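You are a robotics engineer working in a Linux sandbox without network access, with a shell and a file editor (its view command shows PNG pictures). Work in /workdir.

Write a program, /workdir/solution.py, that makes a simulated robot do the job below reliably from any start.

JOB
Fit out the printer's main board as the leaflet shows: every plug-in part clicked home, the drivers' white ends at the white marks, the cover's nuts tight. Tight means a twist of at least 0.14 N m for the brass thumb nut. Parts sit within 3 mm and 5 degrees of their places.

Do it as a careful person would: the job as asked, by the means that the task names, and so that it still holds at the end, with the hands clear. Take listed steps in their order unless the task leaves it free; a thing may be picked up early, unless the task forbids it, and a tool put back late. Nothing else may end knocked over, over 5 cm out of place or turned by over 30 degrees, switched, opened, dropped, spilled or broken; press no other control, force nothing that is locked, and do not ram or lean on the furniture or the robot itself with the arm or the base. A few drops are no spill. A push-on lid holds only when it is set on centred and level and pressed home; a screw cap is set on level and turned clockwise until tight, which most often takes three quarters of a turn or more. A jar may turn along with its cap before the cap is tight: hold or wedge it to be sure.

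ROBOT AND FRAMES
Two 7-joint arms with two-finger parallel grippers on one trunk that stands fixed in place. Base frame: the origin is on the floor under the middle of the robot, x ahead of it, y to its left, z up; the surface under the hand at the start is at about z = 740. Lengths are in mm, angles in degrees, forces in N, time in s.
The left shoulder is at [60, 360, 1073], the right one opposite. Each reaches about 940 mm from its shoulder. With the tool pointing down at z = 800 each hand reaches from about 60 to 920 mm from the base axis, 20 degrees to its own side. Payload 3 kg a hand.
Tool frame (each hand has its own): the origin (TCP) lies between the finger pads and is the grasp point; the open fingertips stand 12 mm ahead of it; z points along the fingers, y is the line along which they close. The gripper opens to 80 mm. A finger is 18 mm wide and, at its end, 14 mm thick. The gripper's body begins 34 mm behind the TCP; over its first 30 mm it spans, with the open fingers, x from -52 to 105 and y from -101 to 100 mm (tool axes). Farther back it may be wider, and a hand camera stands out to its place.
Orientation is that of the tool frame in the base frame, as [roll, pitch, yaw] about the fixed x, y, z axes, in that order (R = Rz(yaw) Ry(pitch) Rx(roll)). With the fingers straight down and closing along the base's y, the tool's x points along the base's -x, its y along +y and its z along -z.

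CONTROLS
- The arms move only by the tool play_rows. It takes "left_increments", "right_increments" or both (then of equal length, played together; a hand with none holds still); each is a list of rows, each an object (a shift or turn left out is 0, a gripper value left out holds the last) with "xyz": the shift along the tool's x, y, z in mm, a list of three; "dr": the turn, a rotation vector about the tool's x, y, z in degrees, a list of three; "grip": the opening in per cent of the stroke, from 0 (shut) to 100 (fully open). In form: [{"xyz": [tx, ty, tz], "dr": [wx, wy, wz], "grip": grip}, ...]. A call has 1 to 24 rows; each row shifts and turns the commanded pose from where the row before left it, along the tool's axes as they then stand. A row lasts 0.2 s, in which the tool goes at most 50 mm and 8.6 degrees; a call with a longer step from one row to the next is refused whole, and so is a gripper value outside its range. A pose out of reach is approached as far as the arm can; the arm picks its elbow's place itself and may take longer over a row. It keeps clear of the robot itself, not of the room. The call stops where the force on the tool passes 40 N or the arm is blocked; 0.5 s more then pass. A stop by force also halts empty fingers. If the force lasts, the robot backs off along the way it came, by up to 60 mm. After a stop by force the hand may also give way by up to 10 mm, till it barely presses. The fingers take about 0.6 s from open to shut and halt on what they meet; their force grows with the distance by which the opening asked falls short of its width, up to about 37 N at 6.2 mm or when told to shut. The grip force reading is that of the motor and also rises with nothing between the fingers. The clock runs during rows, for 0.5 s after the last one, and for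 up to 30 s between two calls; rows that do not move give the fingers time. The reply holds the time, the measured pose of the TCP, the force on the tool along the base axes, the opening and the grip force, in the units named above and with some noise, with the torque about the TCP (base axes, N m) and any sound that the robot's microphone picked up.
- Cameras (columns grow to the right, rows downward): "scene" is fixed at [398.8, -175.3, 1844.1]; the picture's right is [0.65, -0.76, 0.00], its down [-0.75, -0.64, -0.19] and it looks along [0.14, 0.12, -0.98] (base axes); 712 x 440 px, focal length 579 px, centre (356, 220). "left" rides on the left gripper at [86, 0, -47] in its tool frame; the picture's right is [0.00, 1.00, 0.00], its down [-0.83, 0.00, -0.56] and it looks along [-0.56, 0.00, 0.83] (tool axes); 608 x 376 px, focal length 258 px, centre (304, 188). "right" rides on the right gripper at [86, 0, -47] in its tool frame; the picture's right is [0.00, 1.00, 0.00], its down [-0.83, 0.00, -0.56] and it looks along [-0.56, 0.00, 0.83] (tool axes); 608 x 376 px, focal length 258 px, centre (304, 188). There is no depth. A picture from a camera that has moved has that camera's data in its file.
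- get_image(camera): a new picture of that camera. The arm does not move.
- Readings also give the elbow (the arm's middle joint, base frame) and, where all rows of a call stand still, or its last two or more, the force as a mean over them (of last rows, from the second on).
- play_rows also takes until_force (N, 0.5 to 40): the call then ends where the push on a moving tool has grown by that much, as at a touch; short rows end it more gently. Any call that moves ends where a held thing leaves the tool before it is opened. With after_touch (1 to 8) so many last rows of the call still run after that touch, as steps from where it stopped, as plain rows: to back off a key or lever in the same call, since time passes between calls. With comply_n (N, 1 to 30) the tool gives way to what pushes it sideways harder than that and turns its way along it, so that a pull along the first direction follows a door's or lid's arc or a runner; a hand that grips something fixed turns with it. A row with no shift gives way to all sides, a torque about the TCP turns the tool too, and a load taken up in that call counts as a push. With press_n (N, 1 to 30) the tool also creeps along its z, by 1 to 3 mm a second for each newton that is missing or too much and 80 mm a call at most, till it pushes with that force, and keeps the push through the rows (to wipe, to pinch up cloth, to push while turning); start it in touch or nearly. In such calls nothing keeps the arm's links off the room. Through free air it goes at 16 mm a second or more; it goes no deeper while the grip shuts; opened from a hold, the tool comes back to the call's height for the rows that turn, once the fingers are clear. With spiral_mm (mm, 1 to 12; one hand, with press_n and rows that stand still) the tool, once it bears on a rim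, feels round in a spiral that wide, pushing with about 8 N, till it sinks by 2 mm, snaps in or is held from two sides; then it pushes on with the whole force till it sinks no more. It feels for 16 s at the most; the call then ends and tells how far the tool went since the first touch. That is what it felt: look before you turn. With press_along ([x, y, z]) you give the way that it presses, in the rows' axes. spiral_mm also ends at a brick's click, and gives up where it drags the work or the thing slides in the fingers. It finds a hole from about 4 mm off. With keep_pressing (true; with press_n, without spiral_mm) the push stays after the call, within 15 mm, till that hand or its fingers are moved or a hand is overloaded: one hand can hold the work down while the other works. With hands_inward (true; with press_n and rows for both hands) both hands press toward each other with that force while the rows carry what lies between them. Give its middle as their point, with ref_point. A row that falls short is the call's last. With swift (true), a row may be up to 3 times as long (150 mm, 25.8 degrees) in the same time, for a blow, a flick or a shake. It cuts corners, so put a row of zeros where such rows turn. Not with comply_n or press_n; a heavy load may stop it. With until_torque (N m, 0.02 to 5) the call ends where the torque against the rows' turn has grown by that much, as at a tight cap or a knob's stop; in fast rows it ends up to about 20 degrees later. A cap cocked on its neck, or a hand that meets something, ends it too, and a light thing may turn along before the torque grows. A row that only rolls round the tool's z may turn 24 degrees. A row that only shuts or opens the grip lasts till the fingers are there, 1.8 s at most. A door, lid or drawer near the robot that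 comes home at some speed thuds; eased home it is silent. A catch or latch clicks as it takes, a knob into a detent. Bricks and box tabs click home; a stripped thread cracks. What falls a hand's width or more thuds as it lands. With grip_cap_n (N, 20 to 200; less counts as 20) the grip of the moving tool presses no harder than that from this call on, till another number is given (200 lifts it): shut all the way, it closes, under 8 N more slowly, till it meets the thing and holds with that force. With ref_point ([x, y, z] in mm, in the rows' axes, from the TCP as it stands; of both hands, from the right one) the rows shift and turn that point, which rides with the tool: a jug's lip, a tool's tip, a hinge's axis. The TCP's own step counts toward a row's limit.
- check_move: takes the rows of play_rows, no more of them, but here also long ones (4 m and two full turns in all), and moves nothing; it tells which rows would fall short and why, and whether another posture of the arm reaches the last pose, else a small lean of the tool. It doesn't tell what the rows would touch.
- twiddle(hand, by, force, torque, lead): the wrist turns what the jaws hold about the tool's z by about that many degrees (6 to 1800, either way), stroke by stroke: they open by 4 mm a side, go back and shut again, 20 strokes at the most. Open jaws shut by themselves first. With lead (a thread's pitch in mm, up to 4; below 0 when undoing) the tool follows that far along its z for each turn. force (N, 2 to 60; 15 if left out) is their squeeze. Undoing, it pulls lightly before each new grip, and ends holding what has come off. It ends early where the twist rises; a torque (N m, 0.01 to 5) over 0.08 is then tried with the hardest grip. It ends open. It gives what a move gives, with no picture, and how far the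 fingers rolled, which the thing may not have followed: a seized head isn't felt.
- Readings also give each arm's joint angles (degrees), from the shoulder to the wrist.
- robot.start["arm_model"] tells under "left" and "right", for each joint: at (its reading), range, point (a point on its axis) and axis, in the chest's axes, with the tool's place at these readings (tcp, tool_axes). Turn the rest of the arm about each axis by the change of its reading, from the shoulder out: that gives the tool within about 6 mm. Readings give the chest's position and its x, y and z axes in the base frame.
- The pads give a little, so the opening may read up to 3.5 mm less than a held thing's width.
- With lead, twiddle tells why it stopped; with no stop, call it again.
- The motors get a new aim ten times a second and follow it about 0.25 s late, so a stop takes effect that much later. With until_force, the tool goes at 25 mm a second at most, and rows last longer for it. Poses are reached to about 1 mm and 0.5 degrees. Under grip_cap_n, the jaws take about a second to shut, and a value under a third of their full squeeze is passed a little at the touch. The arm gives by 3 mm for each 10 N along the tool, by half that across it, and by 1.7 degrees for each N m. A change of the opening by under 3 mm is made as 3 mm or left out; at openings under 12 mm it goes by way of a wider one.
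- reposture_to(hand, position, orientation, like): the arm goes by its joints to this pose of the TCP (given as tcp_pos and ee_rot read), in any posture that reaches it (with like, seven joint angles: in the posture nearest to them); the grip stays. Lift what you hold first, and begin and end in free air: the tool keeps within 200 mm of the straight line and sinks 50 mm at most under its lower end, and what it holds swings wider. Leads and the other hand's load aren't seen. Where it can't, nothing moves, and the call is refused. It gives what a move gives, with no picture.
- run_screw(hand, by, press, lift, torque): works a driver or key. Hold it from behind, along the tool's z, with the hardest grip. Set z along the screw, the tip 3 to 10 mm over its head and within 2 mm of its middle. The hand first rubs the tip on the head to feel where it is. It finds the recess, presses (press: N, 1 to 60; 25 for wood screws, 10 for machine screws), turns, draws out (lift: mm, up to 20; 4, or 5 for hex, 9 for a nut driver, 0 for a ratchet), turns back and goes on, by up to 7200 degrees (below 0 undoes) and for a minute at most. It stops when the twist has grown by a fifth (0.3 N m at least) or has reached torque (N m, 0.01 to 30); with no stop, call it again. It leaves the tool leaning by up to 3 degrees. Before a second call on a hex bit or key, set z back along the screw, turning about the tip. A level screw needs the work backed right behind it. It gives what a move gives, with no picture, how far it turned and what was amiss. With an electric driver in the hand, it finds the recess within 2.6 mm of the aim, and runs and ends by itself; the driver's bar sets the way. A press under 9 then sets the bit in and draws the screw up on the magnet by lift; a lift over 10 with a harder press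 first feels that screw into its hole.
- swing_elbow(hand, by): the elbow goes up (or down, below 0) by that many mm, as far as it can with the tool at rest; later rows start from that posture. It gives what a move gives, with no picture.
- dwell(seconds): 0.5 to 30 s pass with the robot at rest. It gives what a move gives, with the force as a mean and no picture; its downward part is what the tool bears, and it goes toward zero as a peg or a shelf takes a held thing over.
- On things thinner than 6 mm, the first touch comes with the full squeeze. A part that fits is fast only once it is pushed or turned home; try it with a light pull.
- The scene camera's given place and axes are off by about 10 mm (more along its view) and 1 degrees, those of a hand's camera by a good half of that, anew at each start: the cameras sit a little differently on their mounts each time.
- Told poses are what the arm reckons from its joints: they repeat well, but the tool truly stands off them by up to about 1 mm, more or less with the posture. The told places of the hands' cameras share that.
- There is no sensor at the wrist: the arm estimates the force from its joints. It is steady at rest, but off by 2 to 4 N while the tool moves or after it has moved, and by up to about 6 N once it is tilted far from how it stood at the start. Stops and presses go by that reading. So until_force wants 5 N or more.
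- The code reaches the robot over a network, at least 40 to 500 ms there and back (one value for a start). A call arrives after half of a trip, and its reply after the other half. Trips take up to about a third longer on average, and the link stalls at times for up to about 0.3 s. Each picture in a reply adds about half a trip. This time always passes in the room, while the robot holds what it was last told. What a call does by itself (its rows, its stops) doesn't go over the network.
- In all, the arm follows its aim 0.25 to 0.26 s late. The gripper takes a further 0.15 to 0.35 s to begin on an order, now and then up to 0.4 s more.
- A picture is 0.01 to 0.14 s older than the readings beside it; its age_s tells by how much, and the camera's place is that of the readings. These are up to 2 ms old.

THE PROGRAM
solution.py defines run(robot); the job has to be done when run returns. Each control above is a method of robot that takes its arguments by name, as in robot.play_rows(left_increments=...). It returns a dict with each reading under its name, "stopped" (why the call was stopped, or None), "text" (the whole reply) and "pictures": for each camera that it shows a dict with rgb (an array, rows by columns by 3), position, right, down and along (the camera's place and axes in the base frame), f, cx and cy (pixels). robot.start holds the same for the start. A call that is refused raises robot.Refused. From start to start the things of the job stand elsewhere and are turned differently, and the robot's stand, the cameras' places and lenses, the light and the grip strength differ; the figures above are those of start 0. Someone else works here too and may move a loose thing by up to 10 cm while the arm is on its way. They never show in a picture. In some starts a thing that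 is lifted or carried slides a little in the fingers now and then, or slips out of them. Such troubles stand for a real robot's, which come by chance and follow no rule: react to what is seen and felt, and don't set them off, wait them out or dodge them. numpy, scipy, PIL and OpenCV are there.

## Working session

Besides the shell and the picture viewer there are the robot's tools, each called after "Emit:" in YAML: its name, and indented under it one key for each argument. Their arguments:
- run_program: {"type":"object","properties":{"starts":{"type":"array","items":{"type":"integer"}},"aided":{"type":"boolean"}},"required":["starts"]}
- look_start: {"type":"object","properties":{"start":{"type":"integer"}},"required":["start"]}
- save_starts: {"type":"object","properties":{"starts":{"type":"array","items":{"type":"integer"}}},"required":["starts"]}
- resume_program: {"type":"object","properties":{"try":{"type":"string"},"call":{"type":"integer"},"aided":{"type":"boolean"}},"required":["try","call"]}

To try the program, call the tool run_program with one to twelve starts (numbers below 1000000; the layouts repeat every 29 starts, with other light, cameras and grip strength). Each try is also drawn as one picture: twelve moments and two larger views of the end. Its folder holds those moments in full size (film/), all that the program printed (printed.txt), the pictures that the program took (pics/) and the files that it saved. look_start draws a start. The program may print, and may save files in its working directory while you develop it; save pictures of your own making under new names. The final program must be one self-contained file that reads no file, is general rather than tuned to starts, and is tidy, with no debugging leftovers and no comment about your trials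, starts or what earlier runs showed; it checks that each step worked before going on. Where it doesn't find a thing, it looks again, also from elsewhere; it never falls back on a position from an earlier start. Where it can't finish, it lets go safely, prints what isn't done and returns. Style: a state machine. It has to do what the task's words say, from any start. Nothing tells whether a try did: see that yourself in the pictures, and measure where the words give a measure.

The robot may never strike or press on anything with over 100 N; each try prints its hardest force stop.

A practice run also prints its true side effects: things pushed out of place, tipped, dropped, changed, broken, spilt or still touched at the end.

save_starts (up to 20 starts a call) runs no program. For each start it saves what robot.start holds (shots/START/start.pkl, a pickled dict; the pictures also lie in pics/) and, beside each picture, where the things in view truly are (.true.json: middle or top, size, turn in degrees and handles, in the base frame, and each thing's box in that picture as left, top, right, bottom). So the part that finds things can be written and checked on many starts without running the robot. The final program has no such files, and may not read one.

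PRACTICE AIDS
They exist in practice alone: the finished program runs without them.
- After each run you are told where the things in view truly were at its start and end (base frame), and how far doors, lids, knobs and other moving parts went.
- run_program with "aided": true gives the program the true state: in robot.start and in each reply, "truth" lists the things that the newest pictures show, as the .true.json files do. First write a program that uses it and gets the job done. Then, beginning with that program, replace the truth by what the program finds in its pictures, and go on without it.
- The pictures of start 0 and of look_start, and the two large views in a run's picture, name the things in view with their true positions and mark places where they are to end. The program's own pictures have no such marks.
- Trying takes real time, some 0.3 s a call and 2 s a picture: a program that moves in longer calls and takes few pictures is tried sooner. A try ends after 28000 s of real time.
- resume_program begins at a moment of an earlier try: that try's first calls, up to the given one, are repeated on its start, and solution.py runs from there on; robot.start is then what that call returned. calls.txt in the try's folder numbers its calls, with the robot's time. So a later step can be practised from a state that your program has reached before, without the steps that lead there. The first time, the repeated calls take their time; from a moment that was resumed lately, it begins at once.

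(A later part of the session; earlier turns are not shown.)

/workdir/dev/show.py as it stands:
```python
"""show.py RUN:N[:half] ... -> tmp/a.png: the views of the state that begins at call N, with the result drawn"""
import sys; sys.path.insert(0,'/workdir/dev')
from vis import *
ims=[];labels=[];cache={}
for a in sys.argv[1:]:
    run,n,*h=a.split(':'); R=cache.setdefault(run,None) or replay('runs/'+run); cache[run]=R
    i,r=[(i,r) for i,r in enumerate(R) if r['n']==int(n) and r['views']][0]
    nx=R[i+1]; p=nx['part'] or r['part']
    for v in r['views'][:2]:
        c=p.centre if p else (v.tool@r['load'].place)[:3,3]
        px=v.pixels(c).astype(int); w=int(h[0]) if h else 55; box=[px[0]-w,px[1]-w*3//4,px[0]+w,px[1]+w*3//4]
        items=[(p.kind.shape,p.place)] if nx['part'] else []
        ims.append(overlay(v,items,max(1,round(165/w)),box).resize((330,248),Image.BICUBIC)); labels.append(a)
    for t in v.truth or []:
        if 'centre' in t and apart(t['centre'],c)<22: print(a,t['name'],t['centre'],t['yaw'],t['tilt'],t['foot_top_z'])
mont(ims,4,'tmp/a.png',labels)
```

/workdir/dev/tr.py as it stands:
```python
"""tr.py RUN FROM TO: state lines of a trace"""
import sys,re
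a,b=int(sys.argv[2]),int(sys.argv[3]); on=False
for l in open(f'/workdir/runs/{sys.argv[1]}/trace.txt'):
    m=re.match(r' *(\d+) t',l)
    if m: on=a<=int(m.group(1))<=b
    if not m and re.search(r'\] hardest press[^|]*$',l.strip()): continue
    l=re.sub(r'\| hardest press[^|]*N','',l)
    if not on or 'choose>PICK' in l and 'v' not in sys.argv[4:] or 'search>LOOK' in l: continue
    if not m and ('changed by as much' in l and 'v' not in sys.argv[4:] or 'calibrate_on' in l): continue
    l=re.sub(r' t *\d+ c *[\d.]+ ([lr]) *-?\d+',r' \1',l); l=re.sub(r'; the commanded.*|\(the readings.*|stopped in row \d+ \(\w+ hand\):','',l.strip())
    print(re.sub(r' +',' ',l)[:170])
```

Emit:
run_program:
  starts: [20,21,22,23,24,25,26,27,28,29,30,31]
  aided: true

```text
start 20: the program ran to its end; ended at 2006 s after 747 calls; force stops 0; side effects: none; picture: runs/031_start20/film.png
truly, at the start (base frame, mm): spacer sleeve middle [456.0, 51.0, 760.0], turned 127.0 degrees; spacer sleeve middle [650.0, 353.0, 760.0], turned -90.0 degrees; spacer sleeve middle [891.0, 266.0, 760.0], turned -41.0 degrees; spacer sleeve middle [583.0, -144.0, 746.0], turned -164.0 degrees; fan cover middle [697.0, -284.0, 752.0], turned -68.0 degrees; motor driver middle [506.0, 334.0, 751.0], turned -154.0 degrees; motor driver middle [628.0, 227.0, 751.0], turned -88.0 degrees; motor driver middle [459.0, 203.0, 751.0], turned -49.0 degrees; motor driver middle [514.0, 62.0, 751.0], turned -117.0 degrees; motor driver middle [488.0, 102.0, 751.0], turned -23.0 degrees; terminal block middle [805.0, -34.0, 751.0], turned 86.0 degrees; terminal block middle [740.0, -29.0, 751.0], turned 41.0 degrees; red fuse middle [605.0, 275.0, 743.0], turned -76.0 degrees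; blue fuse middle [795.0, 56.0, 743.0], turned -134.0 degrees; yellow relay middle [523.0, 7.0, 753.0], turned 53.0 degrees; brass thumb nut middle [651.0, 317.0, 748.0], turned -63.0 degrees
truly, at the end (base frame, mm): spacer sleeve middle [680.0, -94.0, 776.0], turned -166.0 degrees; spacer sleeve middle [580.0, -95.0, 776.0], turned 52.0 degrees; fan cover middle [630.0, -19.0, 808.0], turned -90.0 degrees; motor driver middle [650.0, -48.0, 767.0], turned -90.0 degrees; motor driver middle [650.0, -76.0, 767.0], turned -89.0 degrees; motor driver middle [650.0, -20.0, 767.0], turned -90.0 degrees; terminal block middle [602.0, 4.0, 768.0], turned 90.0 degrees; red fuse middle [602.0, -23.0, 765.0], turned -90.0 degrees; blue fuse middle [602.0, -42.0, 765.0], turned -90.0 degrees; yellow relay middle [602.0, -70.0, 769.0], turned -90.0 degrees; brass thumb nut middle [680.0, -95.0, 808.0], turned -144.0 degrees; brass thumb nut middle [580.0, -95.0, 808.0], turned 180.0 degrees; clamp knob middle [605.0, -634.0, 843.0], turned -90.0 degrees; new pinion middle [590.0, -540.0, 753.0], turned -78.0 degrees; stripped pinion middle [605.0, -670.0, 811.0], turned -90.0 degrees; gear bridge middle [605.0, -700.0, 836.0], turned -90.0 degrees
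real 2049 cpu 123 calls 747

start 21: the program ran to its end; ended at 1753 s after 605 calls; force stops 0; side effects: none; picture: runs/031_start21/film.png
truly, at the start (base frame, mm): spacer sleeve middle [534.0, 0.0, 760.0], turned 1.0 degrees; spacer sleeve middle [604.0, 200.0, 760.0], turned -177.0 degrees; spacer sleeve middle [824.0, 205.0, 760.0], turned 72.0 degrees; spacer sleeve middle [655.0, 71.0, 760.0], turned 49.0 degrees; fan cover middle [682.0, -317.0, 752.0], turned -150.0 degrees; motor driver middle [635.0, 271.0, 751.0], turned 65.0 degrees; motor driver middle [519.0, 222.0, 751.0], turned 148.0 degrees; motor driver middle [382.0, 52.0, 751.0], turned -70.0 degrees; motor driver middle [429.0, -35.0, 751.0], turned -102.0 degrees; motor driver middle [617.0, 44.0, 751.0], turned -40.0 degrees; terminal block middle [502.0, -263.0, 751.0], turned -174.0 degrees; terminal block middle [480.0, -169.0, 751.0], turned -127.0 degrees; red fuse middle [662.0, 123.0, 743.0], turned -44.0 degrees; blue fuse middle [460.0, 57.0, 743.0], turned 110.0 degrees; yellow relay middle [518.0, -210.0, 753.0], turned 148.0 degrees; brass thumb nut middle [755.0, 248.0, 748.0], turned -105.0 degrees
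truly, at the end (base frame, mm): spacer sleeve middle [681.0, -195.0, 776.0], turned 23.0 degrees; spacer sleeve middle [580.0, -195.0, 776.0], turned -67.0 degrees; fan cover middle [630.0, -119.0, 808.0], turned -90.0 degrees; motor driver middle [650.0, -92.0, 767.0], turned -90.0 degrees; motor driver middle [650.0, -148.0, 767.0], turned -91.0 degrees; motor driver middle [650.0, -64.0, 767.0], turned -91.0 degrees; motor driver middle [650.0, -176.0, 767.0], turned -90.0 degrees; terminal block middle [602.0, -96.0, 768.0], turned -89.0 degrees; terminal block middle [602.0, -68.0, 768.0], turned -90.0 degrees; red fuse middle [602.0, -123.0, 765.0], turned -90.0 degrees; blue fuse middle [602.0, -142.0, 766.0], turned 90.0 degrees; yellow relay middle [602.0, -170.0, 769.0], turned 90.0 degrees; brass thumb nut middle [580.0, -195.0, 808.0], turned 46.0 degrees; brass thumb nut middle [580.0, -45.0, 808.0], turned 67.0 degrees; brass thumb nut middle [680.0, -45.0, 808.0], turned -63.0 degrees; brass thumb nut middle [680.0, -195.0, 808.0], turned 119.0 degrees
real 1722 cpu 67 calls 605

start 22: the program ran to its end; ended at 1819 s after 646 calls; force stops 1, the hardest at 40 N; side effects: none; picture: runs/031_start22/film.png
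truly, at the start (base frame, mm): spacer sleeve middle [911.0, 194.0, 760.0], turned -161.0 degrees; spacer sleeve middle [378.0, 66.0, 760.0], turned -109.0 degrees; spacer sleeve middle [503.0, 104.0, 760.0], turned -55.0 degrees; spacer sleeve middle [537.0, 110.0, 760.0], turned 73.0 degrees; fan cover middle [685.0, -311.0, 752.0], turned 27.0 degrees; motor driver middle [565.0, 178.0, 751.0], turned -10.0 degrees; motor driver middle [450.0, 190.0, 751.0], turned 39.0 degrees; motor driver middle [351.0, 23.0, 751.0], turned -48.0 degrees; motor driver middle [398.0, -8.0, 751.0], turned -78.0 degrees; motor driver middle [505.0, 39.0, 751.0], turned -87.0 degrees; terminal block middle [394.0, -153.0, 751.0], turned 128.0 degrees; terminal block middle [521.0, -87.0, 751.0], turned -93.0 degrees; red fuse middle [507.0, -44.0, 743.0], turned -113.0 degrees; blue fuse middle [669.0, 91.0, 746.0], turned -1.0 degrees; yellow relay middle [483.0, -203.0, 753.0], turned 76.0 degrees; brass thumb nut middle [577.0, 231.0, 748.0], turned -62.0 degrees
truly, at the end (base frame, mm): spacer sleeve middle [680.0, -194.0, 776.0], turned 142.0 degrees; spacer sleeve middle [580.0, -44.0, 776.0], turned 88.0 degrees; spacer sleeve middle [680.0, -45.0, 776.0], turned -2.0 degrees; spacer sleeve middle [580.0, -195.0, 776.0], turned -41.0 degrees; fan cover middle [630.0, -119.0, 808.0], turned 90.0 degrees; motor driver middle [650.0, -120.0, 767.0], turned -90.0 degrees; motor driver middle [650.0, -176.0, 767.0], turned -91.0 degrees; motor driver middle [650.0, -148.0, 767.0], turned -90.0 degrees; terminal block middle [602.0, -96.0, 768.0], turned 91.0 degrees; terminal block middle [602.0, -68.0, 768.0], turned -90.0 degrees; red fuse middle [602.0, -123.0, 765.0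], turned -90.0 degrees; blue fuse middle [602.0, -142.0, 765.0], turned -90.0 degrees; yellow relay middle [602.0, -170.0, 769.0], turned 90.0 degrees; brass thumb nut middle [580.0, -45.0, 808.0], turned 73.0 degrees; brass thumb nut middle [680.0, -195.0, 808.0], turned 141.0 degrees; brass thumb nut middle [680.0, -45.0, 808.0], turned 143.0 degrees
real 1799 cpu 106 calls 646

start 23: the program ran to its end; ended at 1194 s after 643 calls; force stops 0; side effects: none; picture: runs/031_start23/film.png
truly, at the start (base frame, mm): spacer sleeve middle [780.0, 46.0, 760.0], turned 136.0 degrees; spacer sleeve middle [598.0, 267.0, 760.0], turned 168.0 degrees; spacer sleeve middle [744.0, -32.0, 760.0], turned -8.0 degrees; spacer sleeve middle [742.0, 71.0, 760.0], turned 70.0 degrees; fan cover middle [656.0, -283.0, 752.0], turned -96.0 degrees; motor driver middle [518.0, 360.0, 751.0], turned -137.0 degrees; motor driver middle [573.0, 315.0, 751.0], turned -49.0 degrees; motor driver middle [440.0, 210.0, 751.0], turned 94.0 degrees; motor driver middle [488.0, 112.0, 751.0], turned 51.0 degrees; motor driver middle [467.0, 72.0, 751.0], turned 30.0 degrees; terminal block middle [467.0, -338.0, 751.0], turned 7.0 degrees; terminal block middle [784.0, -164.0, 751.0], turned -121.0 degrees; red fuse middle [611.0, 95.0, 745.0], turned -6.0 degrees; blue fuse middle [634.0, 221.0, 743.0], turned -149.0 degrees; yellow relay middle [461.0, -151.0, 753.0], turned -47.0 degrees; brass thumb nut middle [627.0, 318.0, 748.0], turned 0.0 degrees
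truly, at the end (base frame, mm): spacer sleeve middle [780.0, 46.0, 760.0], turned 136.0 degrees; spacer sleeve middle [598.0, 267.0, 760.0], turned 168.0 degrees; spacer sleeve middle [744.0, -32.0, 760.0], turned -8.0 degrees; spacer sleeve middle [742.0, 71.0, 760.0], turned 70.0 degrees; fan cover middle [656.0, -283.0, 752.0], turned -96.0 degrees; motor driver middle [650.0, 36.0, 767.0], turned -90.0 degrees; motor driver middle [650.0, -20.0, 767.0], turned -91.0 degrees; motor driver middle [650.0, -76.0, 767.0], turned -90.0 degrees; motor driver middle [650.0, -48.0, 767.0], turned -90.0 degrees; motor driver middle [650.0, 8.0, 767.0], turned -90.0 degrees; terminal block middle [467.0, -338.0, 751.0], turned 7.0 degrees; terminal block middle [784.0, -164.0, 751.0], turned -121.0 degrees; red fuse middle [607.0, 86.0, 743.0], turned 1.0 degrees; blue fuse middle [602.0, -42.0, 766.0], turned -90.0 degrees; yellow relay middle [602.0, -70.0, 769.0], turned -90.0 degrees; brass thumb nut middle [627.0, 318.0, 748.0], turned 0.0 degrees
Not done: 1 x red fuse
Not done: 2 x terminal block
Not done: 4 x sleeve
Not done: 1 x cover
Not done: 4 x nut
real 1104 cpu 120 calls 643

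start 24: the program ran to its end; ended at 1907 s after 668 calls; force stops 1, the hardest at 40 N; side effects: none; picture: runs/031_start24/film.png
truly, at the start (base frame, mm): spacer sleeve middle [432.0, 32.0, 760.0], turned -70.0 degrees; spacer sleeve middle [544.0, 162.0, 760.0], turned 169.0 degrees; spacer sleeve middle [597.0, -6.0, 746.0], turned -100.0 degrees; spacer sleeve middle [716.0, 278.0, 760.0], turned -2.0 degrees; fan cover middle [643.0, -395.0, 752.0], turned 2.0 degrees; motor driver middle [503.0, 226.0, 751.0], turned 102.0 degrees; motor driver middle [427.0, 187.0, 751.0], turned -16.0 degrees; motor driver middle [430.0, 83.0, 751.0], turned -44.0 degrees; motor driver middle [625.0, 158.0, 751.0], turned 23.0 degrees; motor driver middle [529.0, -33.0, 751.0], turned -164.0 degrees; terminal block middle [473.0, -161.0, 751.0], turned -45.0 degrees; terminal block middle [780.0, -98.0, 751.0], turned 101.0 degrees; red fuse middle [628.0, 347.0, 743.0], turned -81.0 degrees; blue fuse middle [735.0, -83.0, 743.0], turned 85.0 degrees; yellow relay middle [759.0, -138.0, 753.0], turned 4.0 degrees; brass thumb nut middle [593.0, 251.0, 748.0], turned 53.0 degrees
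truly, at the end (base frame, mm): spacer sleeve middle [680.0, -195.0, 776.0], turned 74.0 degrees; spacer sleeve middle [580.0, -195.0, 776.0], turned -120.0 degrees; fan cover middle [630.0, -120.0, 808.0], turned 90.0 degrees; motor driver middle [650.0, -176.0, 767.0], turned -90.0 degrees; motor driver middle [650.0, -148.0, 767.0], turned -90.0 degrees; red fuse middle [602.0, -122.0, 766.0], turned -90.0 degrees; blue fuse middle [602.0, -142.0, 767.0], turned 90.0 degrees; yellow relay middle [602.0, -170.0, 769.0], turned 90.0 degrees; brass thumb nut middle [580.0, -195.0, 808.0], turned -153.0 degrees; brass thumb nut middle [680.0, -195.0, 808.0], turned 34.0 degrees; new pinion middle [590.0, -640.0, 753.0], turned -78.0 degrees; clamp knob middle [605.0, -734.0, 843.0], turned -90.0 degrees; gear bridge middle [605.0, -800.0, 836.0], turned -90.0 degrees; leaflet middle [899.0, -800.0, 873.0], turned -90.0 degrees; leaflet middle [920.0, -218.0, 873.0], turned -93.0 degrees
real 1977 cpu 90 calls 668

start 25: the program ran to its end; ended at 2071 s after 670 calls; force stops 1, the hardest at 40 N; side effects: none; picture: runs/031_start25/film.png
truly, at the start (base frame, mm): spacer sleeve middle [438.0, -15.0, 760.0], turned -33.0 degrees; spacer sleeve middle [747.0, -127.0, 760.0], turned -71.0 degrees; spacer sleeve middle [512.0, 49.0, 760.0], turned 97.0 degrees; spacer sleeve middle [695.0, 47.0, 746.0], turned 9.0 degrees; fan cover middle [743.0, -324.0, 752.0], turned -78.0 degrees; motor driver middle [596.0, 360.0, 751.0], turned 104.0 degrees; motor driver middle [591.0, 249.0, 751.0], turned -35.0 degrees; motor driver middle [507.0, 183.0, 751.0], turned 43.0 degrees; motor driver middle [503.0, 126.0, 751.0], turned -92.0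 degrees; motor driver middle [566.0, 132.0, 751.0], turned 63.0 degrees; terminal block middle [480.0, -157.0, 751.0], turned -41.0 degrees; terminal block middle [452.0, -244.0, 751.0], turned 67.0 degrees; red fuse middle [751.0, -87.0, 743.0], turned -153.0 degrees; blue fuse middle [449.0, 47.0, 743.0], turned -26.0 degrees; yellow relay middle [516.0, -273.0, 753.0], turned -177.0 degrees; brass thumb nut middle [551.0, 300.0, 748.0], turned -171.0 degrees
truly, at the end (base frame, mm): spacer sleeve middle [580.0, -145.0, 776.0], turned 124.0 degrees; spacer sleeve middle [680.0, 5.0, 776.0], turned 138.0 degrees; spacer sleeve middle [580.0, 5.0, 776.0], turned 39.0 degrees; fan cover middle [630.0, -70.0, 808.0], turned -90.0 degrees; motor driver middle [650.0, -98.0, 767.0], turned -90.0 degrees; motor driver middle [650.0, -70.0, 767.0], turned -90.0 degrees; motor driver middle [650.0, -14.0, 767.0], turned -90.0 degrees; motor driver middle [650.0, -42.0, 767.0], turned -89.0 degrees; motor driver middle [650.0, -126.0, 767.0], turned -90.0 degrees; terminal block middle [602.0, -18.0, 768.0], turned -90.0 degrees; terminal block middle [602.0, -46.0, 768.0], turned 90.0 degrees; red fuse middle [602.0, -73.0, 765.0], turned 90.0 degrees; blue fuse middle [602.0, -92.0, 766.0], turned -90.0 degrees; yellow relay middle [602.0, -120.0, 769.0], turned -90.0 degrees; brass thumb nut middle [680.0, 5.0, 808.0], turned -69.0 degrees; brass thumb nut middle [580.0, 5.0, 808.0], turned -141.0 degrees
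real 2101 cpu 108 calls 670

start 26: the program ran to its end; ended at 1987 s after 569 calls; force stops 1, the hardest at 40 N; side effects: none; picture: runs/031_start26/film.png
truly, at the start (base frame, mm): spacer sleeve middle [594.0, 133.0, 760.0], turned 164.0 degrees; spacer sleeve middle [842.0, 298.0, 760.0], turned 22.0 degrees; spacer sleeve middle [801.0, -72.0, 760.0], turned -161.0 degrees; spacer sleeve middle [727.0, 347.0, 760.0], turned -5.0 degrees; fan cover middle [618.0, -269.0, 752.0], turned 136.0 degrees; motor driver middle [558.0, 310.0, 751.0], turned 48.0 degrees; motor driver middle [450.0, 237.0, 751.0], turned 18.0 degrees; motor driver middle [537.0, 88.0, 751.0], turned -66.0 degrees; motor driver middle [454.0, 119.0, 751.0], turned -88.0 degrees; motor driver middle [498.0, 3.0, 751.0], turned -159.0 degrees; terminal block middle [453.0, -32.0, 751.0], turned -107.0 degrees; terminal block middle [357.0, -141.0, 751.0], turned 104.0 degrees; red fuse middle [509.0, 251.0, 743.0], turned -165.0 degrees; blue fuse middle [454.0, 173.0, 743.0], turned -88.0 degrees; yellow relay middle [760.0, 5.0, 753.0], turned -23.0 degrees; brass thumb nut middle [670.0, 414.0, 748.0], turned -139.0 degrees
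truly, at the end (base frame, mm): spacer sleeve middle [680.0, 55.0, 776.0], turned -160.0 degrees; spacer sleeve middle [580.0, -94.0, 776.0], turned -47.0 degrees; spacer sleeve middle [680.0, -95.0, 776.0], turned 147.0 degrees; spacer sleeve middle [580.0, 56.0, 776.0], turned 170.0 degrees; fan cover middle [630.0, -19.0, 808.0], turned 90.0 degrees; motor driver middle [650.0, -20.0, 767.0], turned -89.0 degrees; motor driver middle [650.0, 36.0, 767.0], turned -90.0 degrees; motor driver middle [650.0, -48.0, 767.0], turned -90.0 degrees; motor driver middle [650.0, 8.0, 767.0], turned -90.0 degrees; motor driver middle [650.0, -76.0, 767.0], turned -90.0 degrees; terminal block middle [602.0, 32.0, 768.0], turned -90.0 degrees; terminal block middle [602.0, 4.0, 768.0], turned 90.0 degrees; blue fuse middle [602.0, -42.0, 765.0], turned -90.0 degrees; yellow relay middle [602.0, -70.0, 769.0], turned -90.0 degrees; brass thumb nut middle [580.0, -95.0, 808.0], turned 66.0 degrees; brass thumb nut middle [680.0, 55.0, 808.0], turned -60.0 degrees
real 2130 cpu 75 calls 569

start 27: the program ran to its end; ended at 1976 s after 589 calls; force stops 0; side effects: none; picture: runs/031_start27/film.png
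truly, at the start (base frame, mm): spacer sleeve middle [479.0, 96.0, 760.0], turned 179.0 degrees; spacer sleeve middle [423.0, -50.0, 760.0], turned 0.0 degrees; spacer sleeve middle [552.0, 70.0, 760.0], turned 70.0 degrees; spacer sleeve middle [522.0, 150.0, 760.0], turned 111.0 degrees; fan cover middle [632.0, -433.0, 752.0], turned -172.0 degrees; motor driver middle [434.0, 62.0, 751.0], turned -166.0 degrees; motor driver middle [488.0, -41.0, 751.0], turned -67.0 degrees; motor driver middle [640.0, -25.0, 751.0], turned -83.0 degrees; motor driver middle [426.0, -100.0, 751.0], turned 168.0 degrees; motor driver middle [588.0, -17.0, 751.0], turned 160.0 degrees; terminal block middle [512.0, -202.0, 751.0], turned 3.0 degrees; terminal block middle [454.0, -385.0, 751.0], turned -174.0 degrees; red fuse middle [714.0, 183.0, 743.0], turned 179.0 degrees; blue fuse middle [824.0, 72.0, 743.0], turned 126.0 degrees; yellow relay middle [726.0, -289.0, 753.0], turned 165.0 degrees; brass thumb nut middle [627.0, 108.0, 748.0], turned 108.0 degrees
truly, at the end (base frame, mm): spacer sleeve middle [580.0, -95.0, 776.0], turned -23.0 degrees; spacer sleeve middle [680.0, -245.0, 776.0], turned -93.0 degrees; spacer sleeve middle [580.0, -245.0, 776.0], turned -118.0 degrees; spacer sleeve middle [680.0, -95.0, 776.0], turned 156.0 degrees; fan cover middle [630.0, -170.0, 808.0], turned -90.0 degrees; motor driver middle [650.0, -114.0, 767.0], turned -90.0 degrees; motor driver middle [650.0, -226.0, 767.0], turned -90.0 degrees; motor driver middle [650.0, -198.0, 767.0], turned -90.0 degrees; motor driver middle [650.0, -170.0, 767.0], turned -90.0 degrees; motor driver middle [650.0, -142.0, 767.0], turned -90.0 degrees; terminal block middle [602.0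, -118.0, 768.0], turned -90.0 degrees; terminal block middle [602.0, -146.0, 768.0], turned -90.0 degrees; red fuse middle [602.0, -173.0, 766.0], turned -91.0 degrees; blue fuse middle [602.0, -192.0, 766.0], turned 90.0 degrees; yellow relay middle [602.0, -220.0, 769.0], turned -90.0 degrees; brass thumb nut middle [580.0, -95.0, 808.0], turned -119.0 degrees
real 2022 cpu 203 calls 589

start 28: the program ran to its end; ended at 1916 s after 635 calls; force stops 0; side effects: none; picture: runs/031_start28/film.png
truly, at the start (base frame, mm): spacer sleeve middle [503.0, 7.0, 760.0], turned 45.0 degrees; spacer sleeve middle [589.0, -72.0, 746.0], turned 90.0 degrees; spacer sleeve middle [803.0, 219.0, 766.0], turned 137.0 degrees; spacer sleeve middle [556.0, -111.0, 760.0], turned -2.0 degrees; fan cover middle [737.0, -342.0, 752.0], turned 43.0 degrees; motor driver middle [613.0, 317.0, 751.0], turned -151.0 degrees; motor driver middle [446.0, 79.0, 751.0], turned -48.0 degrees; motor driver middle [438.0, 21.0, 751.0], turned -105.0 degrees; motor driver middle [535.0, 41.0, 751.0], turned -88.0 degrees; motor driver middle [560.0, -31.0, 751.0], turned 71.0 degrees; terminal block middle [781.0, -128.0, 751.0], turned 143.0 degrees; terminal block middle [583.0, -468.0, 751.0], turned 86.0 degrees; red fuse middle [512.0, -133.0, 743.0], turned -78.0 degrees; blue fuse middle [749.0, 279.0, 743.0], turned -50.0 degrees; yellow relay middle [564.0, -181.0, 753.0], turned 118.0 degrees; brass thumb nut middle [660.0, 179.0, 748.0], turned -1.0 degrees
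truly, at the end (base frame, mm): spacer sleeve middle [630.0, -45.0, 776.0], turned -158.0 degrees; spacer sleeve middle [630.0, -195.0, 776.0], turned -44.0 degrees; spacer sleeve middle [730.0, -45.0, 776.0], turned -172.0 degrees; spacer sleeve middle [730.0, -195.0, 776.0], turned -63.0 degrees; fan cover middle [681.0, -119.0, 808.0], turned 90.0 degrees; motor driver middle [700.0, -148.0, 767.0], turned -89.0 degrees; motor driver middle [700.0, -64.0, 767.0], turned -90.0 degrees; motor driver middle [700.0, -92.0, 767.0], turned -90.0 degrees; motor driver middle [700.0, -176.0, 767.0], turned -90.0 degrees; terminal block middle [652.0, -68.0, 768.0], turned 89.0 degrees; terminal block middle [652.0, -96.0, 768.0], turned 90.0 degrees; red fuse middle [652.0, -123.0, 766.0], turned -90.0 degrees; blue fuse middle [652.0, -142.0, 765.0], turned -90.0 degrees; yellow relay middle [652.0, -170.0, 769.0], turned 90.0 degrees; brass thumb nut middle [730.0, -45.0, 808.0], turned 37.0 degrees; brass thumb nut middle [730.0, -195.0, 808.0], turned -22.0 degrees
real 1871 cpu 90 calls 635

start 29: the program ran to its end; ended at 1991 s after 653 calls; force stops 0; side effects: none; picture: runs/031_start29/film.png
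truly, at the start (base frame, mm): spacer sleeve middle [739.0, -41.0, 760.0], turned -103.0 degrees; spacer sleeve middle [814.0, 14.0, 760.0], turned -5.0 degrees; spacer sleeve middle [444.0, -50.0, 760.0], turned 152.0 degrees; spacer sleeve middle [517.0, -114.0, 760.0], turned -98.0 degrees; fan cover middle [710.0, -392.0, 752.0], turned 63.0 degrees; motor driver middle [375.0, 191.0, 751.0], turned 35.0 degrees; motor driver middle [648.0, 139.0, 751.0], turned -103.0 degrees; motor driver middle [644.0, 84.0, 751.0], turned 100.0 degrees; motor driver middle [484.0, -19.0, 751.0], turned 89.0 degrees; motor driver middle [519.0, -65.0, 751.0], turned 22.0 degrees; terminal block middle [520.0, -425.0, 751.0], turned 171.0 degrees; terminal block middle [561.0, -252.0, 751.0], turned 0.0 degrees; red fuse middle [512.0, 241.0, 743.0], turned 0.0 degrees; blue fuse middle [787.0, -88.0, 743.0], turned -93.0 degrees; yellow relay middle [481.0, -138.0, 753.0], turned 2.0 degrees; brass thumb nut middle [512.0, 133.0, 748.0], turned 129.0 degrees
truly, at the end (base frame, mm): spacer sleeve middle [680.0, -45.0, 776.0], turned -101.0 degrees; spacer sleeve middle [580.0, -45.0, 776.0], turned 107.0 degrees; spacer sleeve middle [680.0, -195.0, 776.0], turned 97.0 degrees; spacer sleeve middle [580.0, -195.0, 776.0], turned 70.0 degrees; fan cover middle [629.0, -119.0, 808.0], turned 90.0 degrees; motor driver middle [650.0, -64.0, 767.0], turned -90.0 degrees; motor driver middle [650.0, -92.0, 767.0], turned -90.0 degrees; terminal block middle [602.0, -96.0, 768.0], turned -90.0 degrees; terminal block middle [602.0, -68.0, 768.0], turned 90.0 degrees; red fuse middle [602.0, -123.0, 765.0], turned -90.0 degrees; blue fuse middle [602.0, -142.0, 765.0],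 turned -91.0 degrees; yellow relay middle [602.0, -170.0, 769.0], turned -90.0 degrees; brass thumb nut middle [580.0, -45.0, 808.0], turned -56.0 degrees; brass thumb nut middle [680.0, -45.0, 808.0], turned 51.0 degrees; brass thumb nut middle [680.0, -195.0, 808.0], turned -164.0 degrees; brass thumb nut middle [580.0, -195.0, 808.0], turned 73.0 degrees
real 2155 cpu 104 calls 653

start 30: the program ran to its end; ended at 2091 s after 787 calls; force stops 0; side effects: none; picture: runs/031_start30/film.png
truly, at the start (base frame, mm): spacer sleeve middle [846.0, 213.0, 760.0], turned -10.0 degrees; spacer sleeve middle [470.0, 134.0, 760.0], turned 122.0 degrees; spacer sleeve middle [514.0, -206.0, 760.0], turned 47.0 degrees; spacer sleeve middle [763.0, -120.0, 760.0], turned 80.0 degrees; fan cover middle [710.0, -409.0, 752.0], turned 172.0 degrees; motor driver middle [455.0, 246.0, 751.0], turned -16.0 degrees; motor driver middle [390.0, 95.0, 751.0], turned 91.0 degrees; motor driver middle [566.0, 94.0, 751.0], turned 151.0 degrees; motor driver middle [460.0, -53.0, 751.0], turned 140.0 degrees; motor driver middle [411.0, -117.0, 751.0], turned 153.0 degrees; terminal block middle [604.0, -230.0, 751.0], turned 45.0 degrees; terminal block middle [526.0, -167.0, 751.0], turned 178.0 degrees; red fuse middle [552.0, 292.0, 743.0], turned -111.0 degrees; blue fuse middle [587.0, 168.0, 743.0], turned -38.0 degrees; yellow relay middle [520.0, -408.0, 753.0], turned 171.0 degrees; brass thumb nut middle [528.0, 204.0, 748.0], turned 73.0 degrees
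truly, at the end (base frame, mm): spacer sleeve middle [580.0, -45.0, 776.0], turned 153.0 degrees; spacer sleeve middle [680.0, -45.0, 776.0], turned -22.0 degrees; spacer sleeve middle [680.0, -194.0, 776.0], turned -64.0 degrees; spacer sleeve middle [580.0, -195.0, 776.0], turned -115.0 degrees; fan cover middle [631.0, -120.0, 808.0], turned -90.0 degrees; motor driver middle [650.0, -120.0, 767.0], turned -90.0 degrees; motor driver middle [650.0, -92.0, 767.0], turned -90.0 degrees; motor driver middle [650.0, -148.0, 767.0], turned -90.0 degrees; motor driver middle [650.0, -176.0, 767.0], turned -90.0 degrees; terminal block middle [602.0, -96.0, 768.0], turned 90.0 degrees; terminal block middle [602.0, -68.0, 768.0], turned -90.0 degrees; red fuse middle [602.0, -123.0, 766.0], turned -89.0 degrees; blue fuse middle [602.0, -142.0, 765.0], turned -90.0 degrees; yellow relay middle [602.0, -170.0, 769.0], turned -90.0 degrees; brass thumb nut middle [580.0, -45.0, 808.0], turned -36.0 degrees; brass thumb nut middle [680.0, -45.0, 808.0], turned 148.0 degrees
real 2085 cpu 110 calls 787

start 31: the program ran to its end; ended at 1994 s after 700 calls; force stops 0; side effects: none; picture: runs/031_start31/film.png
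truly, at the start (base frame, mm): spacer sleeve middle [770.0, 265.0, 760.0], turned -28.0 degrees; spacer sleeve middle [754.0, -225.0, 760.0], turned 143.0 degrees; spacer sleeve middle [522.0, 71.0, 760.0], turned -19.0 degrees; spacer sleeve middle [594.0, 68.0, 760.0], turned -19.0 degrees; fan cover middle [603.0, -384.0, 752.0], turned 88.0 degrees; motor driver middle [548.0, 244.0, 751.0], turned -126.0 degrees; motor driver middle [580.0, 167.0, 751.0], turned 114.0 degrees; motor driver middle [445.0, 86.0, 751.0], turned -87.0 degrees; motor driver middle [514.0, -11.0, 751.0], turned 87.0 degrees; motor driver middle [422.0, -8.0, 751.0], turned -137.0 degrees; terminal block middle [463.0, -269.0, 751.0], turned 163.0 degrees; terminal block middle [521.0, -111.0, 751.0], turned 93.0 degrees; red fuse middle [754.0, 82.0, 749.0], turned 24.0 degrees; blue fuse middle [571.0, 0.0, 743.0], turned 147.0 degrees; yellow relay middle [468.0, -78.0, 753.0], turned -149.0 degrees; brass thumb nut middle [603.0, 244.0, 748.0], turned -74.0 degrees
truly, at the end (base frame, mm): spacer sleeve middle [580.0, -195.0, 776.0], turned -120.0 degrees; spacer sleeve middle [680.0, -194.0, 776.0], turned 97.0 degrees; spacer sleeve middle [580.0, -45.0, 776.0], turned 138.0 degrees; spacer sleeve middle [680.0, -45.0, 776.0], turned 31.0 degrees; fan cover middle [631.0, -119.0, 808.0], turned 90.0 degrees; motor driver middle [650.0, -148.0, 767.0], turned -90.0 degrees; motor driver middle [650.0, -120.0, 767.0], turned -90.0 degrees; motor driver middle [650.0, -176.0, 767.0], turned -90.0 degrees; terminal block middle [602.0, -96.0, 768.0], turned 90.0 degrees; terminal block middle [602.0, -68.0, 768.0], turned 90.0 degrees; red fuse middle [602.0, -123.0, 765.0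], turned 90.0 degrees; blue fuse middle [602.0, -142.0, 765.0], turned 90.0 degrees; yellow relay middle [602.0, -170.0, 769.0], turned -90.0 degrees; brass thumb nut middle [580.0, -45.0, 808.0], turned 62.0 degrees; brass thumb nut middle [680.0, -45.0, 808.0], turned -79.0 degrees; brass thumb nut middle [580.0, -195.0, 808.0], turned 16.0 degrees
real 1972 cpu 89 calls 700
```

```bash
cd /workdir; python dev/odd.py 031 | cut -c1-220 | head -150
```

```text
== 031_start20 picks 28 aside 6 hand 4 spirals 4 finals 4
 112 t 213 c 0.3 l 22 aim>INSERT gap 18.0 held [-0. 0.2 26.2] p0.0 s0.85 f0.49 seat [20. 0.] board [ 0.4 0.1 -0. ] WAS [-0. 0.4 23.5]
 135 play_rows {} [634.1, 165.1, 857.6] heard: thud | stopped in row 5 (left hand): the held thing left the tool; the commanded pose is now the measured one
 134 t 242 c 0.1 l 22 aim>SEARCH gap 0.0 held [-0.1 0.4 23.1] p0.2 s1.00 f0.00 seat [ 20. -28.] board [0. 0. 0.]
 135 t 248 c 3.2 l 8 look>CHOOSE 
 367 t 672 c 0.2 r -16 aim>SET_DOWN gap 11.6 held [ 0.1 0.6 34.1] p0.0 s1.00 f0.45 seat [-28. 52.] board [-0. -0.4 -0. ]
 373 t 688 c 1.6 r -42 look>CHOOSE 
 403 t 733 c 0.0 l 13 aim>SET_DOWN gap 14.8 held [ 0.6 -0. 27.7] p-0.1 s1.00 f0.00 seat [-28. 52.] board [0. 0. 0.]
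 432 t 784 c 0.0 r 19 choose>SURVEY terminal block [465. -20. 756.] TO_SEAT o12 p-0
== 031_start21 picks 23 aside 2 hand 2 spirals 6 finals 4
 301 play_rows {} [601.7, -95.8, 802.5] stopped in row 20 (right hand): the held thing left the tool; the commanded pose is now the measured one
 300 t 551 c 0.1 r -9 aim>SEARCH gap 0.0 held [-0.2 -0. 23.3] p0.1 s1.00 f0.00 seat [-28. 24.] board [0. 0. 0.]
 446 t 812 c 0.3 r 21 aim>SET_DOWN gap 39.3 held [-0.3 0.1 28.4] p-0.0 s0.99 f0.72 seat [0. 0.] board [ 0.1 -0.2 -0. ]
 495 play_rows {'press_n': 10.0, 'spiral_mm': 4} [679.9, -194.3, 819.6] the right tool went since the first touch: [-0.1, 0.0, -0.4]
 494 t 913 c 0.0 r -5 insert>AIM off [-2.8 -3.9 29.3]
== 031_start22 picks 24 aside 3 hand 2 spirals 6 finals 4
 66 t 137 c 0.1 l 17 pick>LOOK 
 68 t 145 c 6.1 l 27 look>CHOOSE 
 96 t 191 c 0.0 r 19 choose>SURVEY driver [399. -7. 755.] TO_SEAT o12 p-0
 344 play_rows {} [602.4, -95.6, 786.8] stopped in row 1 (right hand): the force on the tool passed its limit at 40 N (the readings are from after the stop); the commanded pose is now the me
 571 t1361 c 0.4 l 22 aim>SET_DOWN gap 18.2 held [ 1.6 -0. 16.7] p-10.4 s0.99 f0.47 seat [-50. -75.] board [-0.2 -0.3 0. ]
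== 031_start23 picks 38 aside 2 hand 1 spirals 0 finals 0
 280 t 519 c 0.1 l 22 pick>LOOK 
 291 t 541 c 0.2 l 11 pick>LOOK 
 303 t 564 c 0.1 l 49 pick>LOOK 
 316 t 588 c 0.1 l 25 pick>LOOK 
 329 t 611 c 0.1 l 38 pick>LOOK 
 341 t 636 c 0.2 l 13 pick>LOOK 
 354 t 665 c 0.1 l 31 pick>LOOK 
 368 t 685 c 0.1 l 39 pick>LOOK 
 379 t 707 c 0.1 l 23 pick>LOOK 
 391 t 729 c 0.1 l 51 pick>LOOK 
 403 t 752 c 0.2 l 16 pick>LOOK 
 416 t 772 c 0.1 l 52 pick>LOOK 
 425 t 786 c 0.1 l 42 pick>LOOK 
 435 t 814 c 0.1 l 41 pick>LOOK 
   ... 15 more
== 031_start24 picks 24 aside 3 hand 3 spirals 7 finals 4
 66 t 145 c 0.1 l 21 pick>LOOK 
 68 t 152 c 2.0 l 31 look>CHOOSE 
 93 t 188 c 0.0 l 25 choose>SURVEY driver [430. 84. 754.] TO_SEAT o12 p0
 235 t 466 c 0.0 r 14 insert>AIM off [ 0.1 1.9 39.3]
 238 t 468 c 0.2 r 16 aim>SET_DOWN gap 19.9 held [ 5.7 -0.1 23.9] p-20.0 s0.73 f0.67 seat [-28. -50.] board [-0.2 -0.1 -0. ]
 256 t 505 c 0.2 r 7 aim>INSERT gap 19.9 held [-0.2 -0.2 28.2] p0.2 s0.99 f0.69 seat [-28. -50.] board [ 0.2 0.1 -0. ] WAS [-0.2 0. 25.8]
 298 play_rows {'press_n': 25.0, 'spiral_mm': 4} [602.1, -141.6, 782.2] the left tool went since the first touch: [-1.2, 1.3, -4.9] | heard: snap | stopped in row 6 (left hand): the force on
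== 031_start25 picks 24 aside 3 hand 4 spirals 7 finals 4
 327 play_rows {} [601.7, -17.9, 786.7] stopped in row 1 (right hand): the force on the tool passed its limit at 40 N (the readings are from after the stop); the commanded pose is now the me
 446 t 952 c 0.2 r -4 aim>INSERT gap 11.3 held [ 0.6 0.1 39.6] p0.0 s0.97 f0.91 seat [-50. 75.] board [-0.1 0.1 -0. ] WAS [ 0.6 0. 37.7]
 588 play_rows {} [519.1, -14.6, 801.3] stopped in row 4 (right hand): the held thing left the tool; the commanded pose is now the measured one
 581 t1716 c 0.2 r -1 pick>SEARCH gap 7.7 held [ 2.9 0. 16.7] p-14.1 s1.00 f0.00
 632 t1830 c 0.0 r 12 aim>SET_DOWN gap 17.5 held [-0.2 -0. 23.6] p-0.1 s1.00 f0.00 seat [-50. -75.] board [0. 0. 0.]
== 031_start26 picks 20 aside 1 hand 2 spirals 6 finals 9
 95 t 209 c 0.2 l 30 aim>INSERT gap 18.1 held [-0.4 0.3 25.3] p-0.1 s0.93 f0.58 seat [20. 28.] board [ 0.5 0.2 -0. ] WAS [-0.4 0.4 23.3]
 262 play_rows {'press_n': 25.0} [602.2, -21.4, 778.2] heard: snap | stopped in row 6 (right hand): the force on the tool passed its limit at 40 N (the readings are from after the stop); the
 459 twiddle {'by': 300, 'torque': 0.2} [681.2, 56.5, 817.1] fingers rolled: 300.0 | strokes: 5
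 523 twiddle {'by': 300, 'torque': 0.2} [579.9, -93.5, 816.7] fingers rolled: 300.0 | strokes: 3
 554 twiddle {'by': 300, 'torque': 0.2} [681.6, -93.3, 816.3] fingers rolled: 300.0 | strokes: 6
 556 twiddle {'by': 300, 'torque': 0.2} [680.7, -93.4, 817.3] fingers rolled: 300.0 | strokes: 5
 558 twiddle {'by': 300, 'torque': 0.18} [680.6, -93.7, 816.4] fingers rolled: 300.0 | strokes: 5
== 031_start27 picks 22 aside 3 hand 2 spirals 5 finals 4
 540 t1678 c61.1 r -1 choose>LOOK nut [ 758. -122. 750.] ASIDE o5 p-0
 547 t1684 c53.8 r 8 choose>PICK nut [ 758. -122. 749.] ASIDE o5 p-0
== 031_start28 picks 23 aside 4 hand 3 spirals 5 finals 4
 68 t 154 c 0.2 l 25 aim>INSERT gap 17.9 held [-0.8 0.2 25.6] p-0.0 s0.85 f0.39 seat [20. 56.] board [ 0.3 0. -0. ] WAS [-0.8 0.4 22.5]
== 031_start29 picks 26 aside 6 hand 2 spirals 4 finals 7
 231 t 448 c 0.1 r 1 pick>LOOK 
 233 t 454 c 0.4 r 5 look>CHOOSE 
 538 twiddle {'by': 300, 'torque': 0.2} [579.6, -45.0, 816.6] fingers rolled: 300.0 | strokes: 4
 570 twiddle {'by': 300, 'torque': 0.2} [680.2, -45.0, 817.3] fingers rolled: 300.0 | strokes: 5
 645 twiddle {'by': 300, 'torque': 0.2} [679.7, -194.5, 815.9] fingers rolled: 300.0 | strokes: 4
== 031_start30 picks 28 aside 5 hand 4 spirals 8 finals 4
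 121 play_rows {} [625.7, -134.9, 858.4] stopped in row 20 (right hand): the held thing left the tool; the commanded pose is now the measured one
 120 t 231 c 0.1 r 18 aim>SEARCH gap 0.0 held [-0. -0.4 22.9] p0.2 s1.00 f0.00 seat [ 20. -28.] board [0. 0. 0.]
 121 t 236 c 2.9 r 7 look>CHOOSE 
 315 t 584 c 0.1 l 19 pick>LOOK 
 317 t 590 c 0.5 l 18 look>CHOOSE 
 321 t 590 c 0.0 l 18 choose>SURVEY red fuse [551. 289. 742.] TO_OTHER_HAND o12 p-0
 476 play_rows {} [579.5, -44.6, 873.6] stopped in row 17 (left hand): the held thing left the tool; the commanded pose is now the measured one
 475 t 870 c 0.1 l 38 aim>SEARCH gap 0.0 held [ 0.1 0. 38.3] p-0.2 s1.00 f0.00 seat [-50. 75.] board [0. 0. 0.]
 476 t 879 c 0.8 l 10 look>CHOOSE 
 741 play_rows {'press_n': 10.0, 'spiral_mm': 4} [681.2, -195.6, 821.2] the right tool went since the first touch: [0.0, -0.1, -0.1]
 740 t1835 c 0.0 r -8 insert>AIM off [-3.7 -2.1 30.1]
 742 t1837 c 0.3 r -8 aim>SET_DOWN gap 17.9 held [-3.2 -0.1 18.3] p15.0 s0.92 f0.54 seat [ 50. -75.] board [0.3 0. 0. ]
 765 play_rows {'press_n': 10.0, 'spiral_mm': 4} [680.7, -195.2, 820.7] the right tool went since the first touch: [0.0, 0.0, -0.6]
 764 t1893 c 0.0 r -9 insert>AIM off [-1.8 -0.1 29.7]
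== 031_start31 picks 27 aside 4 hand 2 spirals 5 finals 4
 118 play_rows {} [421.7, -7.3, 807.4] stopped in row 4 (right hand): the held thing left the tool; the commanded pose is now the measured one
 110 t 231 c 0.2 r 17 pick>SEARCH gap 0.0 held [ 0.5 -0.4 22.6] p-0.2 s1.00 f0.00
 388 t 750 c 0.2 r 16 aim>SET_DOWN gap 11.5 held [ 0. 0.1 32.5] p-0.0 s1.00 f0.23 seat [-28. 52.] board [-0.3 -0.2 -0. ]
 643 play_rows {'press_n': 10.0, 'spiral_mm': 4} [680.1, -195.5, 818.3] the right tool went since the first touch: [0.0, -0.1, -0.5]
 642 t1710 c 0.0 r -8 insert>AIM off [-0.4 -9. 29.2]
 644 t1712 c 0.4 r -7 aim>SET_DOWN gap 18.0 held [ 1.3 0. 14.8] p-9.8 s0.97 f0.49 seat [ 50. -75.] board [ 0.3 0.4 -0. ]
 661 t1747 c 0.5 r -7 aim>SET_DOWN gap 18.0 held [ 1.6 0. 16.9] p-9.7 s0.98 f0.52 seat [ 50. -75.] board [0.5 0.5 0. ]
```

```bash
cd /workdir && python dev/tr.py 031_start23 262 470 | cut -c1-200; python dev/calls.py 031_start23 280 330 | cut -c1-220 | grep -E "until_force|grip_cap"
```

```text
263 r aim>INSERT gap 18.1 held [-0.3 -0.1 26.9] p0.1 s0.73 f0.81 seat [-28. -22.] board [-0.2 -0.3 -0. ]
270 play_rows {'press_n': 25.0} [601.9, -41.2, 780.0] heard: snap
269 r insert>CHECK off [ 0.7 1.1 -1.4]
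find_fitted d [ 0. -0.1 -0.6] s0.75 f0.50
270 r check>CHOOSE
273 l choose>LOOK red fuse [609. 93. 744.] ASIDE o3 p14
276 l look>CHOOSE red fuse [610.7 105.4 744.1] y-95 t94 s0.75 f0.82
280 l pick>LOOK
287 l look>CHOOSE red fuse [607. 105.5 741.9] y-97 t90 s0.95 f0.80
291 l pick>LOOK
299 l look>CHOOSE red fuse [607.4 105.8 740.6] y-97 t90 s0.81 f0.86
303 l pick>LOOK
312 l look>CHOOSE red fuse [607.2 105. 740.6] y-97 t90 s0.68 f0.77
316 l pick>LOOK
325 l look>CHOOSE red fuse [617. 85.8 740.6] y179 t90 s0.81 f0.82
329 l pick>LOOK
337 l look>CHOOSE red fuse [616.7 85.4 740.6] y179 t90 s0.81 f0.82
341 l pick>LOOK
350 l look>CHOOSE red fuse [616.1 85.4 741.8] y179 t90 s0.69 f0.79
354 l pick>LOOK
364 l look>CHOOSE red fuse [616.8 84.9 741.6] y179 t90 s0.88 f0.90
368 l pick>LOOK
375 l look>CHOOSE red fuse [617. 84.3 740.6] y178 t90 s0.89 f0.82
379 l pick>LOOK
387 l look>CHOOSE red fuse [616.9 85.3 740.6] y179 t90 s0.69 f0.73
391 l pick>LOOK
399 l look>CHOOSE red fuse [616.8 84.7 740.6] y179 t90 s0.67 f0.81
403 l pick>LOOK
412 l look>CHOOSE red fuse [616.7 84.8 740.6] y179 t90 s0.89 f0.87
416 l pick>LOOK
421 l look>CHOOSE red fuse [616.6 84.4 741.7] y179 t90 s0.83 f0.89
425 l pick>LOOK
430 l look>CHOOSE red fuse [616.3 84.7 741.7] y178 t90 s0.65 f0.82
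435 l pick>LOOK
444 l look>CHOOSE red fuse [616.8 84.6 740.6] y178 t90 s0.84 f0.71
448 l pick>LOOK
454 l look>CHOOSE red fuse [616.7 84.4 740.6] y179 t90 s0.87 f0.78
459 l pick>LOOK
466 l look>CHOOSE red fuse [616.5 84.5 741.6] y179 t90 s0.69 f0.85
470 l pick>LOOK
284 l 7 [0.  0.  6.5]  {'until_force': 10} t 515.6 [609.9, 95.7, 758.2] [179.9, 0.3, 83.1] F [0.4, -1.2, 0.5] g 27.7  
285 l 1 [0 0 0] [0] {'grip_cap_n': 20} t 517.0 [609.9, 95.8, 758.2] [180.0, 0.3, 83.1] F [0.6, -1.6, -1.0] g 0.0  
286 l 1 [0 0 0] [27] {'grip_cap_n': 200} t 518.2 [609.9, 95.8, 758.3] [180.0, 0.3, 83.1] F [-0.5, -1.4, 1.2] g 27.0  
296 l 7 [-3.6  0.   7.1]  {'until_force': 10} t 537.5 [607.0, 108.8, 754.7] [180.0, -27.1, -96.6] F [-1.5, 0.3, 0.2] g 27.0  
297 l 1 [0 0 0] [0] {'grip_cap_n': 20} t 538.9 [606.8, 108.7, 754.3] [180.0, -27.1, -96.6] F [-1.3, -0.6, 0.1] g 0.0  
298 l 1 [0 0 0] [27] {'grip_cap_n': 200} t 540.1 [606.8, 108.7, 754.3] [180.0, -27.1, -96.6] F [-1.2, -0.6, 0.0] g 27.0  
309 l 7 [ 3.6 -0.   7.1]  {'until_force': 10} t 560.7 [608.3, 109.3, 754.0] [-179.8, 27.1, 82.9] F [-1.0, -0.2, 1.4] g 23.9  
310 l 1 [0 0 0] [0] {'grip_cap_n': 20} t 562.1 [608.3, 109.4, 754.0] [-179.8, 27.1, 82.9] F [-1.0, -0.5, 0.9] g 0.0  
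311 l 1 [0 0 0] [24] {'grip_cap_n': 200} t 563.3 [608.3, 109.4, 754.1] [-179.8, 27.1, 82.9] F [-1.1, -0.3, 0.7] g 23.9  
322 l 7 [-5.1  0.   6.1]  {'until_force': 10} t 583.8 [607.6, 108.6, 754.5] [-179.8, -40.0, -97.8] F [-0.1, -0.1, -0.4] g 26.4  
323 l 1 [0 0 0] [0] {'grip_cap_n': 20} t 585.2 [607.6, 108.6, 754.5] [-179.8, -40.0, -97.8] F [-0.2, 0.0, -0.5] g 0.0  
324 l 1 [0 0 0] [27] {'grip_cap_n': 200} t 586.4 [607.6, 108.6, 754.5] [-179.8, -40.0, -97.8] F [-0.2, 0.0, -0.4] g 27.0  
```

```bash
cd /workdir && python dev/show.py 031_start23:276:80 031_start23:280:80 031_start23:412:80
```

```text
031_start23:276:80 red fuse [611.0, 95.0, 745.0] -6.0 90 [740.0, 750.0]
031_start23:280:80 red fuse [611.0, 95.0, 745.0] -6.0 90 [740.0, 750.0]
031_start23:412:80 red fuse [607.0, 85.0, 743.0] 0.0 90 [740.0, 745.0]
```

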